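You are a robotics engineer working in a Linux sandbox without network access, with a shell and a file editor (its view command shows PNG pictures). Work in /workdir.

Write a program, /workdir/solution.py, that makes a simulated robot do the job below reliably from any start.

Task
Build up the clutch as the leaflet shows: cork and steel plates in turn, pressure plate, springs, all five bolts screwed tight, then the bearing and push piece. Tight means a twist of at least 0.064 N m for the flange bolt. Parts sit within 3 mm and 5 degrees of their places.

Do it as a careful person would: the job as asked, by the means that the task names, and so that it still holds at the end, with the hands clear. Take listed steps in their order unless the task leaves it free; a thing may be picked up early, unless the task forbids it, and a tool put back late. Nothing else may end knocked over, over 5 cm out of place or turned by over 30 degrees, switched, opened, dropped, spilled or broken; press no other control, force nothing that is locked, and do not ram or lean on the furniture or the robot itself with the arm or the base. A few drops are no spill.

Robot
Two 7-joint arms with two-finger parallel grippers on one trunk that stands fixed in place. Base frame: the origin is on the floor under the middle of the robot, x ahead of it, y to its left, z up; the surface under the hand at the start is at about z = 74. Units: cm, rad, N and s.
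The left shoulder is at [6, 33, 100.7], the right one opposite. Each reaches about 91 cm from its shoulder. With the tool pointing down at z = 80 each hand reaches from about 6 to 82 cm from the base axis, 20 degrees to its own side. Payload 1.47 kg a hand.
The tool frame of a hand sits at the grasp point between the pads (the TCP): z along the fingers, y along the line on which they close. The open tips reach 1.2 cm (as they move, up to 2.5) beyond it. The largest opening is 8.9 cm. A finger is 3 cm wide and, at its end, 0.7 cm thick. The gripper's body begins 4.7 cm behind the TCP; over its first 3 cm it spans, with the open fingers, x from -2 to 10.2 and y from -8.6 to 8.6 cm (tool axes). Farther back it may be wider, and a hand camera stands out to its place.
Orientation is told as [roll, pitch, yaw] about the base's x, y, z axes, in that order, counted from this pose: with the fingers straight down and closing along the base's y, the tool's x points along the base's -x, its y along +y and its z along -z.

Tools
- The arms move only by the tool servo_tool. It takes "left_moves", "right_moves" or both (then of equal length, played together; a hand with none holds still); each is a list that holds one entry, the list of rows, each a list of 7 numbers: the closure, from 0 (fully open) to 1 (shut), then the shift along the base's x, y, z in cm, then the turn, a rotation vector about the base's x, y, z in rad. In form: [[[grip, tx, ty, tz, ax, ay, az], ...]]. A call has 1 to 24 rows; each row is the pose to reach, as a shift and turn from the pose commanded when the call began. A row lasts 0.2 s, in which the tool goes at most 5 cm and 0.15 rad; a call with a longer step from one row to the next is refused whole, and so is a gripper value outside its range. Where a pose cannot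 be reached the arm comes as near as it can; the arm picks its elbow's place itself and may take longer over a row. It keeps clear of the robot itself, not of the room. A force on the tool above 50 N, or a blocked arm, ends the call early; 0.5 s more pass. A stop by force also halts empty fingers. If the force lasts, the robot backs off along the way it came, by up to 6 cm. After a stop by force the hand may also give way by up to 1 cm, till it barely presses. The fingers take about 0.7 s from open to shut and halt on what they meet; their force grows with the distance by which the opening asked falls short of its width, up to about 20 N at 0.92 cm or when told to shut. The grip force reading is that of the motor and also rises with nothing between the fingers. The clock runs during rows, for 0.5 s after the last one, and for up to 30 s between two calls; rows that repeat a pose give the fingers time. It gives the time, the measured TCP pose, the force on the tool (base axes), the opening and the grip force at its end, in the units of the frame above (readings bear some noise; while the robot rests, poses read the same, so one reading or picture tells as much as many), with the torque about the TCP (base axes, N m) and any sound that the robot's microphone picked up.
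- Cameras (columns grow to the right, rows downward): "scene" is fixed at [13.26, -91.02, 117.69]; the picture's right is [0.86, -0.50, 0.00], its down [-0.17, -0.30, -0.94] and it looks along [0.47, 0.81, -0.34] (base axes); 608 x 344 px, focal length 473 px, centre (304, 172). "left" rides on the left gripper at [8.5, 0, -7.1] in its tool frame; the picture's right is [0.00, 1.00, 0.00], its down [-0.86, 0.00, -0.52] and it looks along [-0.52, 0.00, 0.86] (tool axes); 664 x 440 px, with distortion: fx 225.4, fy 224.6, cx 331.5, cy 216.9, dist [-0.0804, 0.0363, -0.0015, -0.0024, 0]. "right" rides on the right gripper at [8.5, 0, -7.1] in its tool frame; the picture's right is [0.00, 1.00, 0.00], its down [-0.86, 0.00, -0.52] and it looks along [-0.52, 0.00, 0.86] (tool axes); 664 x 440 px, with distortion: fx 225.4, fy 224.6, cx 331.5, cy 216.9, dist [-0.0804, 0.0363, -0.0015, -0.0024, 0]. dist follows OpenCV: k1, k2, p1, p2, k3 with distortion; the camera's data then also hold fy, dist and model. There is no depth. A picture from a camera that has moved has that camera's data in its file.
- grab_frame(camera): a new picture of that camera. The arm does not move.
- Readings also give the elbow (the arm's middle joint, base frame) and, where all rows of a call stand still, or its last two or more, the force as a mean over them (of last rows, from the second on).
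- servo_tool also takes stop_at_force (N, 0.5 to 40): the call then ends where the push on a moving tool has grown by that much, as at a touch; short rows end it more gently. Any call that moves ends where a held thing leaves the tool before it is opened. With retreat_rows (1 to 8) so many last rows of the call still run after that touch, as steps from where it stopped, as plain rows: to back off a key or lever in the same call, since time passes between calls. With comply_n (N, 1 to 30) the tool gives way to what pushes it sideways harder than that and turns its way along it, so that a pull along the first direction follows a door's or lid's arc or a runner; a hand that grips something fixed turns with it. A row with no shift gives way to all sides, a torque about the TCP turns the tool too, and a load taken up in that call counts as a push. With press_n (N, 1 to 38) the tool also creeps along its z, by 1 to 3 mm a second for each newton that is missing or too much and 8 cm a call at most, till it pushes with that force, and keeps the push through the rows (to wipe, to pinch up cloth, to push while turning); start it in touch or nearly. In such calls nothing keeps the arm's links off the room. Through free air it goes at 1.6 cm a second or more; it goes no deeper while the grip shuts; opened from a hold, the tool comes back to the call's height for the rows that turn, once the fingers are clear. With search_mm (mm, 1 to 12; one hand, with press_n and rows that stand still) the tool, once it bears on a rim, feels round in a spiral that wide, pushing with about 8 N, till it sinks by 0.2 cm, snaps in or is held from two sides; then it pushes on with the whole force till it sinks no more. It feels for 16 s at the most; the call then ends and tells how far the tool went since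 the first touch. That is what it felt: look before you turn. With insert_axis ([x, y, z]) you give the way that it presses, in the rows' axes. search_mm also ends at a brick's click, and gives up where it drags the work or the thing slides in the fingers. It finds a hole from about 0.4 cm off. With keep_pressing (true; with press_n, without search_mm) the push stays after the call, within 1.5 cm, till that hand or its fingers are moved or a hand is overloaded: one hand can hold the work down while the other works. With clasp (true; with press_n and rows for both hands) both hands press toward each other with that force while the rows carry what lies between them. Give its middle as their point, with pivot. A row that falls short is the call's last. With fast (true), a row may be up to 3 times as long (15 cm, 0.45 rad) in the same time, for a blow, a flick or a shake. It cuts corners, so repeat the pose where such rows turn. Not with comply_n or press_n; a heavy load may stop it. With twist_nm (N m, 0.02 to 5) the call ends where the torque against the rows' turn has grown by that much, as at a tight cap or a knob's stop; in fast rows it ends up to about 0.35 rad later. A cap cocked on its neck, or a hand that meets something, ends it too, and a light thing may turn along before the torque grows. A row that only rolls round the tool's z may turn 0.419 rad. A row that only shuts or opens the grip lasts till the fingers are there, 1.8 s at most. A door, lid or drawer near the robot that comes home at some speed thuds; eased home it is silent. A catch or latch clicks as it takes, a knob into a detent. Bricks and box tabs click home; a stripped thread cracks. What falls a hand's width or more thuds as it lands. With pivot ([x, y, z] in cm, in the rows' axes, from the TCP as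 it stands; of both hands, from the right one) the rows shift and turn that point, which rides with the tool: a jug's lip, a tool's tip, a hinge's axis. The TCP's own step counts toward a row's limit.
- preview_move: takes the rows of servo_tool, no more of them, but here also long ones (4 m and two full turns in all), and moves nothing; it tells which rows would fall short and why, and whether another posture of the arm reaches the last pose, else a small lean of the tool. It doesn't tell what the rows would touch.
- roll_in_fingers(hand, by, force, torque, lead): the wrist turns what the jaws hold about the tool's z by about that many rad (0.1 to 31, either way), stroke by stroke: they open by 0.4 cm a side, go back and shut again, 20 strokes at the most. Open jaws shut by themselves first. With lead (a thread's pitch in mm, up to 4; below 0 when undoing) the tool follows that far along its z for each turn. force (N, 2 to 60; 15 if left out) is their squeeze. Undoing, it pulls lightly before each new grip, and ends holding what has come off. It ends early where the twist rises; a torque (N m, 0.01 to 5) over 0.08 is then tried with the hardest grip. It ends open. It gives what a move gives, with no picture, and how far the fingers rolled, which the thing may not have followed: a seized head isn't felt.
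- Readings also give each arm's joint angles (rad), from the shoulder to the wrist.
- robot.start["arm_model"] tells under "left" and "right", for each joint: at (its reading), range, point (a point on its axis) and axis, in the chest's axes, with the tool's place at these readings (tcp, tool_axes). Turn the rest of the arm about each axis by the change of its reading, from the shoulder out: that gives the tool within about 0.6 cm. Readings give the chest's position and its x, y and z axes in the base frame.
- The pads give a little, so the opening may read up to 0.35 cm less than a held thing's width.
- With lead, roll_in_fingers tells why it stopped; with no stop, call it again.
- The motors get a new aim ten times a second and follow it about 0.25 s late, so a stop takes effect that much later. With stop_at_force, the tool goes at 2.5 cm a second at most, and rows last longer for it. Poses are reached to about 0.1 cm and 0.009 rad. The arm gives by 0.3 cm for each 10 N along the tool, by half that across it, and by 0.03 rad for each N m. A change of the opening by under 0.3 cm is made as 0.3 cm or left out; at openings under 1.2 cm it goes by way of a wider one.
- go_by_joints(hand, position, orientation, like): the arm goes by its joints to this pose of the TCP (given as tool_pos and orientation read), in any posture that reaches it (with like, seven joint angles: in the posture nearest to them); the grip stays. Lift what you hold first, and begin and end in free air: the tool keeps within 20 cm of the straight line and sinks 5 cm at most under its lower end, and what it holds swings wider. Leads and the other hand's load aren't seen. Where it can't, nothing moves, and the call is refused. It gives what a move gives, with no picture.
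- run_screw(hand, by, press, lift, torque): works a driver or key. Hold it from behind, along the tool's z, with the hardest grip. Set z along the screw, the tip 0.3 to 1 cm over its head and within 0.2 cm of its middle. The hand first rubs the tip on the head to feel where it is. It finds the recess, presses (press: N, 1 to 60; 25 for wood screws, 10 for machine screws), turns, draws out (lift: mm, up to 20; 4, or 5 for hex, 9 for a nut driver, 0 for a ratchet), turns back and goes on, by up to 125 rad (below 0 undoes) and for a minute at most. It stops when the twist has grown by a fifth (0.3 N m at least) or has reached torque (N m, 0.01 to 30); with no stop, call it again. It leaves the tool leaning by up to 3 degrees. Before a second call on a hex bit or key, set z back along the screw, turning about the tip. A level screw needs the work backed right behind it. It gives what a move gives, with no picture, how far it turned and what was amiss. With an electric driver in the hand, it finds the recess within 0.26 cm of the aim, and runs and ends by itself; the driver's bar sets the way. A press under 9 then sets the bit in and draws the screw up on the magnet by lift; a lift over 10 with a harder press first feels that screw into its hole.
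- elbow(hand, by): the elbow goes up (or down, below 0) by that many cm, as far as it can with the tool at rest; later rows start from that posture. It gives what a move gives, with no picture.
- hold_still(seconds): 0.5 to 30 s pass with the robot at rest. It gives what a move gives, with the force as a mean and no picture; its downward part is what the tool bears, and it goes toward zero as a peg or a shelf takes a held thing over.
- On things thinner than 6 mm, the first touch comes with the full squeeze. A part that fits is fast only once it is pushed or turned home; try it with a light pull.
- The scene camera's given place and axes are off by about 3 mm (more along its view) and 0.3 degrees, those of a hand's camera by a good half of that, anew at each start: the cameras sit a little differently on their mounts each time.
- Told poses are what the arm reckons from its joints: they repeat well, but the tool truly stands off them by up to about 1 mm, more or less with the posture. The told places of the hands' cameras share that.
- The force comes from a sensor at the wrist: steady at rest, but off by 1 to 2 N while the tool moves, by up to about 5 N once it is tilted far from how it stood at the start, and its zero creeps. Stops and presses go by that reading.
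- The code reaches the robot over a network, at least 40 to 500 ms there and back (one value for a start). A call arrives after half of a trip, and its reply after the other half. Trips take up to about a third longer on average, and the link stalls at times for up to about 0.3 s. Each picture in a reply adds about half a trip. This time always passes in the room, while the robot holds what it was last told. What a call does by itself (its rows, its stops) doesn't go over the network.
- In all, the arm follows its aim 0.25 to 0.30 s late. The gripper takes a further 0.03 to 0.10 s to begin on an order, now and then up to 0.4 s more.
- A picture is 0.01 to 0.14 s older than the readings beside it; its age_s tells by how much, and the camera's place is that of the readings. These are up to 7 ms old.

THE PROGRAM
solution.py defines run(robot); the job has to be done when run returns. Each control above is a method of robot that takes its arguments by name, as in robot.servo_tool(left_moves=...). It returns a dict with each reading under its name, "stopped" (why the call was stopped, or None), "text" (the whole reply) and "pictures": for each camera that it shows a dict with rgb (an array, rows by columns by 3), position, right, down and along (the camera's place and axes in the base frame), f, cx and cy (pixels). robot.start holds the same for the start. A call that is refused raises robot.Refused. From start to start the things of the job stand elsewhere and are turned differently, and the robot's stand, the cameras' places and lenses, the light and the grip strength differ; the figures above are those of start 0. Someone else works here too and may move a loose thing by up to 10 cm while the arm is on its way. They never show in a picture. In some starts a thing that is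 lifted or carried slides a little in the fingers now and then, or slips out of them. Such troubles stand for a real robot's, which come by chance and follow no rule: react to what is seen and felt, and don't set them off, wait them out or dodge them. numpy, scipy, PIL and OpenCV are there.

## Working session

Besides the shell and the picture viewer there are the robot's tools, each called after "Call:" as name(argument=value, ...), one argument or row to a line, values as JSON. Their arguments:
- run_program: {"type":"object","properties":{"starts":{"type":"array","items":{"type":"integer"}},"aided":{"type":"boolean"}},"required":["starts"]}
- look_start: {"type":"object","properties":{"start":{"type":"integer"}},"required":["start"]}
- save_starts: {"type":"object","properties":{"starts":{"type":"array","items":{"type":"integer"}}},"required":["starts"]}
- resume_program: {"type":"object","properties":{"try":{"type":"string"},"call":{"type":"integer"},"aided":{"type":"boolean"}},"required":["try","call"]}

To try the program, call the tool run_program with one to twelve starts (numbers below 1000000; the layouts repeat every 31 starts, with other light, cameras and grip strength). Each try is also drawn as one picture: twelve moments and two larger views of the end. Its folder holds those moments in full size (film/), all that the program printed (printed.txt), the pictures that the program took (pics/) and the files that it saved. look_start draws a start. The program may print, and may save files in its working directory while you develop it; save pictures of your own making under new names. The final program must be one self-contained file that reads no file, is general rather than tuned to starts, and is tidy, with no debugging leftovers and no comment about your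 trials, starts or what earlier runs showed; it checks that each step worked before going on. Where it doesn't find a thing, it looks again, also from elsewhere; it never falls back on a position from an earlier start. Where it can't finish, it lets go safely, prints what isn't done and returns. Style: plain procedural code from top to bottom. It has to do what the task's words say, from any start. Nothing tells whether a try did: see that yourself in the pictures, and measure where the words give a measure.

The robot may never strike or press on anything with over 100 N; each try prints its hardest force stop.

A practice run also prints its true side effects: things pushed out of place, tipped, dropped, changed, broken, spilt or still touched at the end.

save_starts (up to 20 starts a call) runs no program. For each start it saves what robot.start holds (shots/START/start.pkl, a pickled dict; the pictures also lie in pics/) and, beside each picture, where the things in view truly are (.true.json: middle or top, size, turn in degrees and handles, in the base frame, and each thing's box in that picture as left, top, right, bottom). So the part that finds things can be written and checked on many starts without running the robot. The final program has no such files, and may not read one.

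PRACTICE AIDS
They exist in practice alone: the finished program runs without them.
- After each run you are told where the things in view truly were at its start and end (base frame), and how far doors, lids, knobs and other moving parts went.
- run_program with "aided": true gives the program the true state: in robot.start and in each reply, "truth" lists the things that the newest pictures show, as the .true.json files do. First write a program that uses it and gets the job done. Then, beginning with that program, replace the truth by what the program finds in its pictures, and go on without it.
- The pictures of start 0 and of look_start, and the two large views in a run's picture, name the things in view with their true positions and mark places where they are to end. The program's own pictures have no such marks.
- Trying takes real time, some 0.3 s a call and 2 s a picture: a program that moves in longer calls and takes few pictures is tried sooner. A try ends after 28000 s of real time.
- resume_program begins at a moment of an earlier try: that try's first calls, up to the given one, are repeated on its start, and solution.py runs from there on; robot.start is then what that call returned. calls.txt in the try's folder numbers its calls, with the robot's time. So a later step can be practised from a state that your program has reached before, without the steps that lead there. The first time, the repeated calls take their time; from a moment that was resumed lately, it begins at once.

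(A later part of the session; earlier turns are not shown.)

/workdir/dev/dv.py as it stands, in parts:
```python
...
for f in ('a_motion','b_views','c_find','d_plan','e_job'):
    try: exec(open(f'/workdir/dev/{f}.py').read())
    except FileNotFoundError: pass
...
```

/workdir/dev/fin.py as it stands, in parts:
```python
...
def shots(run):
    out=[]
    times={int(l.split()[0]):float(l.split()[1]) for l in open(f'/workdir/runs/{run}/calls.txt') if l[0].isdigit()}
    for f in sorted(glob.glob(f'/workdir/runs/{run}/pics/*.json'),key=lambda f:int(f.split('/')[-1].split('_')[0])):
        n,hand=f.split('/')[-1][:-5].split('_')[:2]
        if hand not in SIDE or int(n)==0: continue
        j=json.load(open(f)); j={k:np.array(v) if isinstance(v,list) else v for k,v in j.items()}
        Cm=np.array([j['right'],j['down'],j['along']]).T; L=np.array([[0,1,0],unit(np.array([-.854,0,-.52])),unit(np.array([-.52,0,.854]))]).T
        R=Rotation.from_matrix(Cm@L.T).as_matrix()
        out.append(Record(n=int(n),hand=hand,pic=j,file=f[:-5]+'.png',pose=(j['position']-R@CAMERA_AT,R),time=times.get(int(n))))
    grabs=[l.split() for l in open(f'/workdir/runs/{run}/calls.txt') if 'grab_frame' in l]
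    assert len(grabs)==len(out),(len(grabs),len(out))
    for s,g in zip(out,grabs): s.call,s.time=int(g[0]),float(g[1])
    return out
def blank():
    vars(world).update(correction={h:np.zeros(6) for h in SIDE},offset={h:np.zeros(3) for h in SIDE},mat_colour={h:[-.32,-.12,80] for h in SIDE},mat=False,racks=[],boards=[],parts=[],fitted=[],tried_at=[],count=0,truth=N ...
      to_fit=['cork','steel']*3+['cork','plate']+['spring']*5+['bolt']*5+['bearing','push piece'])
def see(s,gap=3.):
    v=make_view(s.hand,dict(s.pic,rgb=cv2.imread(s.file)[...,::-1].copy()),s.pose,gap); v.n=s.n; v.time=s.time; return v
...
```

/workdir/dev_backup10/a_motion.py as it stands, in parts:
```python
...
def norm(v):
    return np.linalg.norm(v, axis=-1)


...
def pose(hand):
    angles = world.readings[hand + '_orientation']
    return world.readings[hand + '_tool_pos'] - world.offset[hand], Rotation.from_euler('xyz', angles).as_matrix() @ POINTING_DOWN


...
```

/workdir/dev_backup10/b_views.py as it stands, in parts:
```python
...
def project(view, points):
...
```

View /workdir/view/a.png

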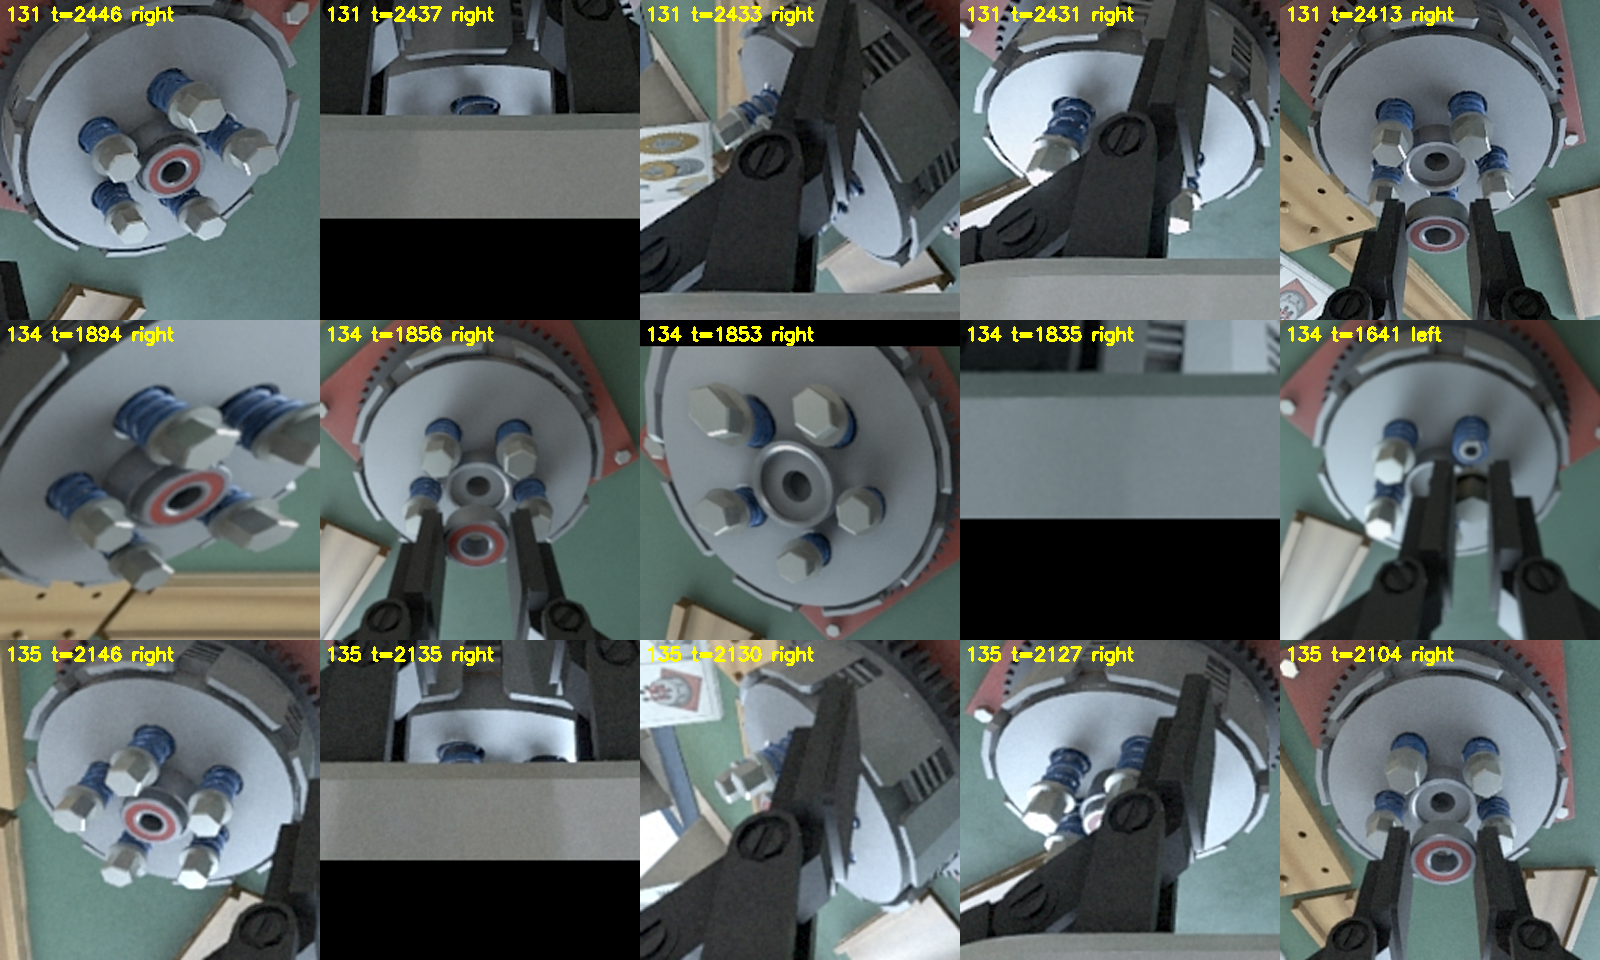

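```bash
cd /workdir/dev; export OMP_NUM_THREADS=1; cat > /tmp/ends3.py <<'E'
import sys; sys.path.insert(0,'/workdir/dev')
from fin import *
C={124:(56.5,0),125:(56.5,-15),126:(56.5,-20),127:(56.5,-10),128:(56.5,0),129:(61.5,5),130:(56.5,0),131:(56.5,0),132:(56.5,0),133:(61.5,-15),134:(56.5,0),135:(56.5,-15)}
blank(); rows=[]; W=150
for n,c in C.items():
    S=shots(f'036_start{n}'); tiles=[]
    for s in S:
        o=s.pic['position']; t3=np.array([c[0],c[1],80.5]); 
        if np.linalg.norm(o+17*s.pic['along']-t3)>.9 or abs(s.pose[1][2,2]+np.cos(.3))>.01: continue
        v=see(s); p=project(v,t3[None])[0]; r=int(225*7.3/17)
        im=cv2.imread(s.file); x,y=int(p[0]),int(p[1])
        t=cv2.resize(im[y-r:y+r,x-r:x+r],(W,W),interpolation=cv2.INTER_AREA)
        t=np.clip(255*(t/255.)**.7,0,255).astype(np.uint8)
        cv2.putText(t,f'{n} {s.time:.0f}',(2,12),0,.42,(0,255,255),1); tiles.append(t)
    print(n,len(tiles))
    rows.append(np.hstack((tiles+[np.zeros((W,W,3),np.uint8)]*9)[:9]))
cv2.imwrite('/workdir/view/a.png',np.vstack(rows[:6])); cv2.imwrite('/workdir/view/b.png',np.vstack(rows[6:]))
E
python /tmp/ends3.py
```

```text
124 7
125 7
126 7
127 7
128 7
129 7
130 7
131 7
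132 7
133 7
134 7
135 7
```

View /workdir/view/a.png

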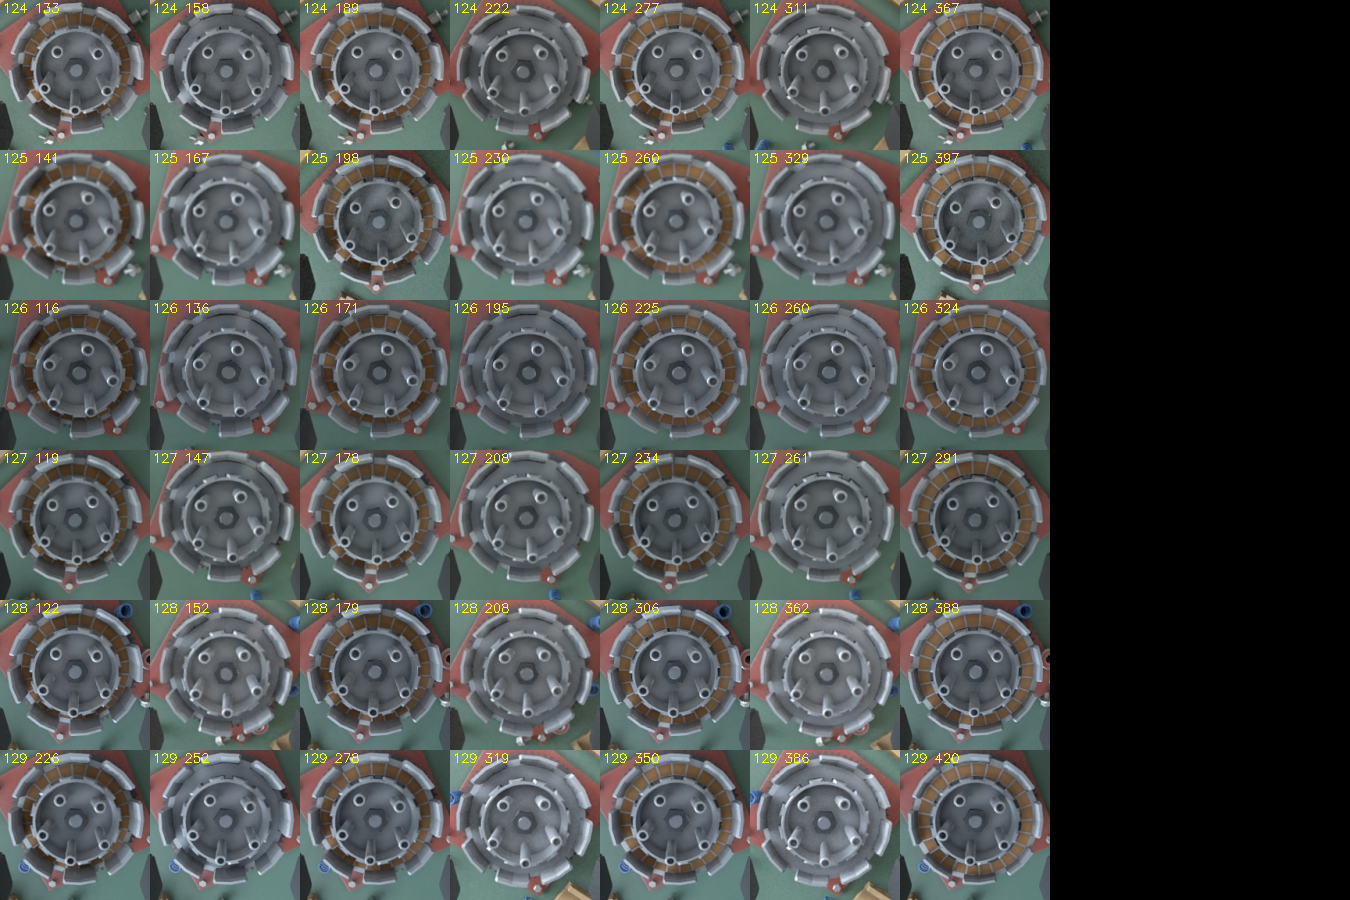

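View /workdir/view/b.png

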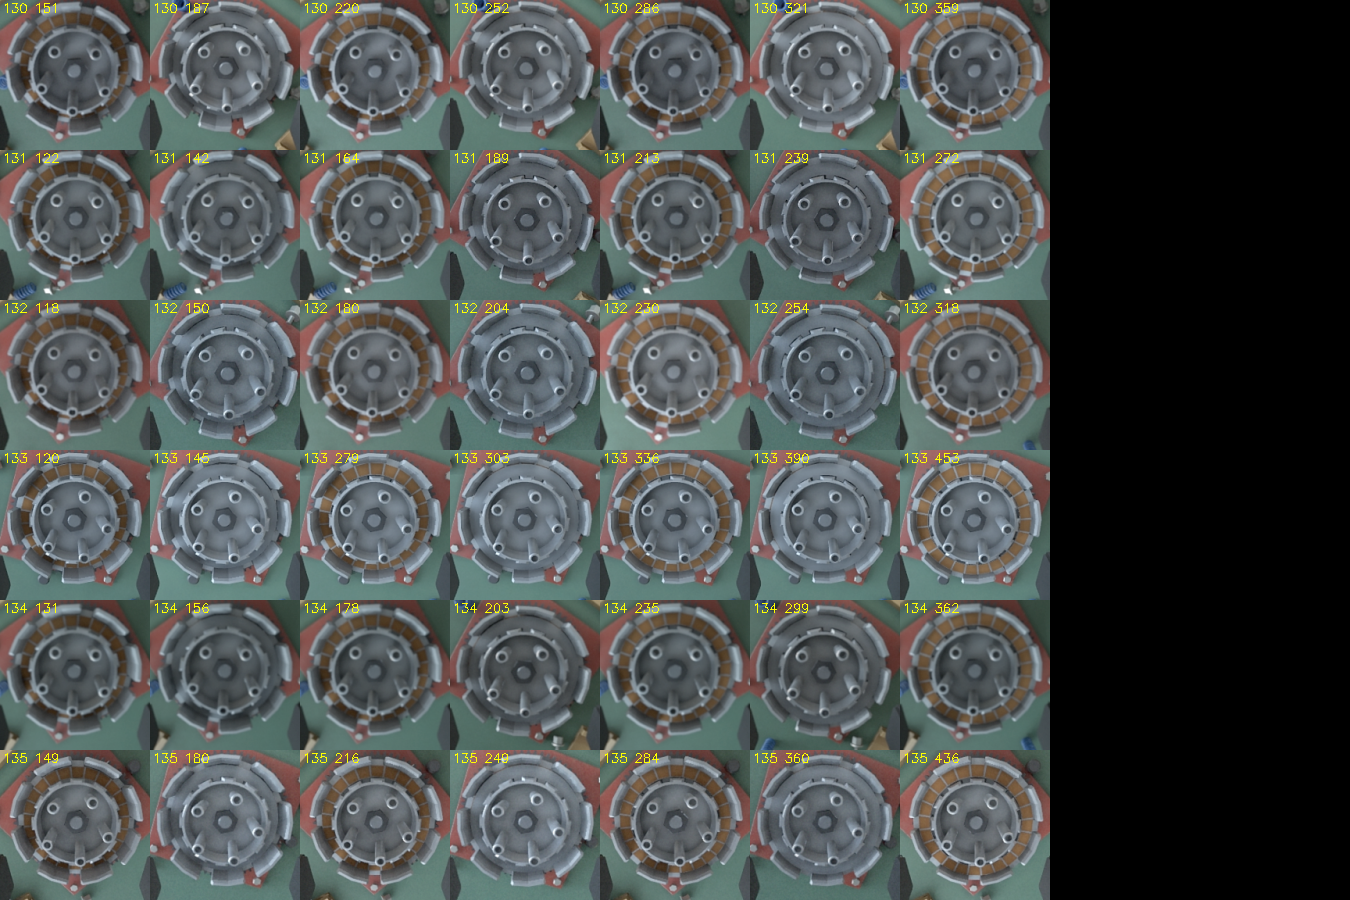

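```bash
cd /workdir/dev; export OMP_NUM_THREADS=1; cat > /tmp/ends4.py <<'E'
import sys; sys.path.insert(0,'/workdir/dev')
from fin import *
C={124:(56.5,0),125:(56.5,-15),126:(56.5,-20),127:(56.5,-10),128:(56.5,0),129:(61.5,5),130:(56.5,0),131:(56.5,0),132:(56.5,0),133:(61.5,-15),134:(56.5,0),135:(56.5,-15)}
blank(); tiles=[]; W=260
def tile(n,s,c,R=7.5):
    t3=np.array([c[0],c[1],81.5]); d=np.linalg.norm(s.pic['position']-t3)
    v=see(s); p=project(v,t3[None])[0]; r=int(225*R/d)
    im=cv2.copyMakeBorder(cv2.imread(s.file),400,400,400,400,cv2.BORDER_CONSTANT); x,y=int(p[0])+400,int(p[1])+400
    t=cv2.resize(im[y-r:y+r,x-r:x+r],(W,W),interpolation=cv2.INTER_CUBIC)
    t=np.clip(255*(t/255.)**.75,0,255).astype(np.uint8); cv2.putText(t,f'{n} t={s.time:.0f}',(3,16),0,.5,(0,255,255),2); return t
def facing(s,c):
    t3=np.array([c[0],c[1],81.5]); w=t3-s.pic['position']; d=np.linalg.norm(w)
    return d<30 and w@s.pic['along']/d>.75 and w@s.pic['down']/d<.3
for n,c in C.items():
    first=next(float(l.split()[1]) for l in open(f'/workdir/runs/036_start{n}/calls.txt') if 'roll_in' in l)
    S=[s for s in shots(f'036_start{n}') if s.time<first and facing(s,c)]
    tiles+= [tile(n,s,c) for s in S[-2:]]
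cv2.imwrite('/workdir/view/a.png',np.vstack([np.hstack(tiles[i:i+6]) for i in range(0,24,6)]))
W=200; n=131; c=C[n]
S=[s for s in shots('036_start131') if 290<s.time<1300 and facing(s,c)]
S=[S[int(i)] for i in np.linspace(0,len(S)-1,32)]
T=[tile(n,s,c,11) for s in S]
cv2.imwrite('/workdir/view/b.png',np.vstack([np.hstack(T[i:i+8]) for i in range(0,32,8)]))
E
python /tmp/ends4.py
```

```text
(no output)
```

View /workdir/view/a.png

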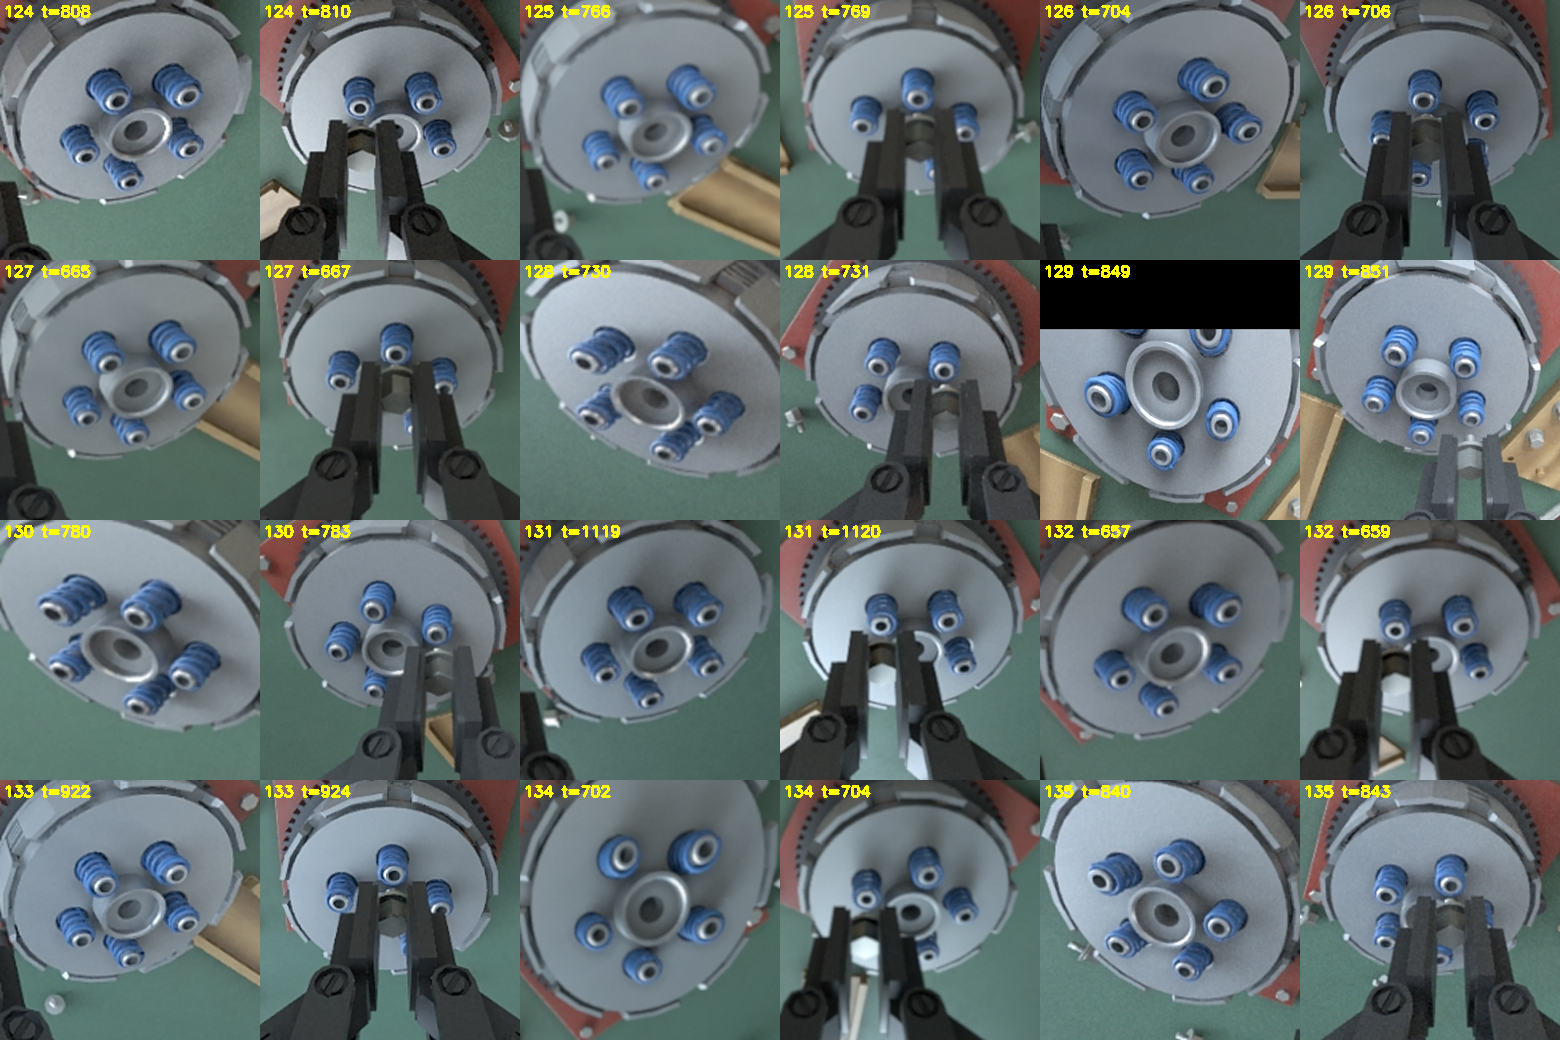

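View /workdir/view/b.png

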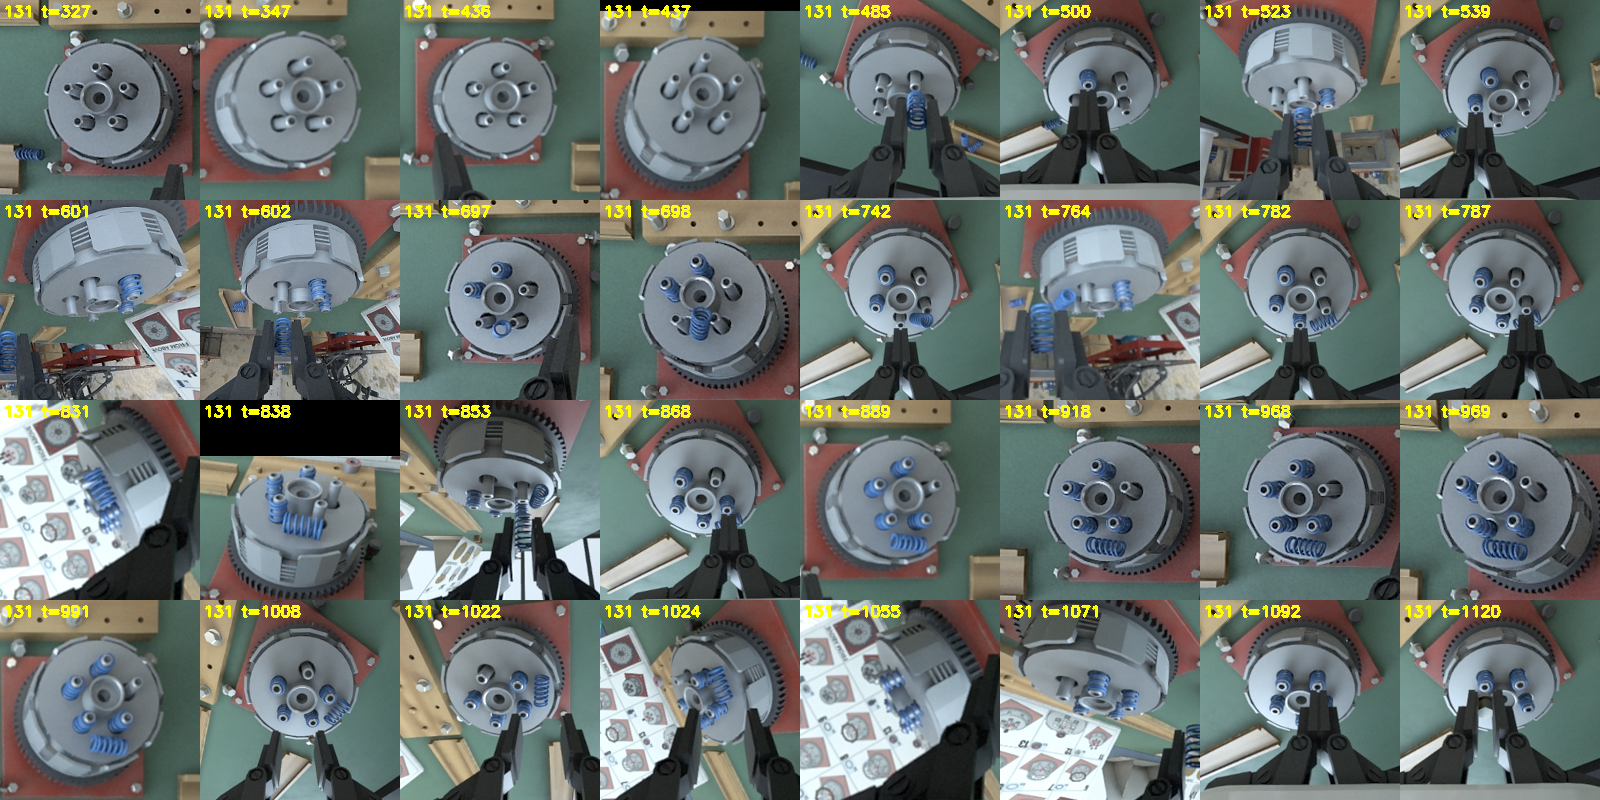

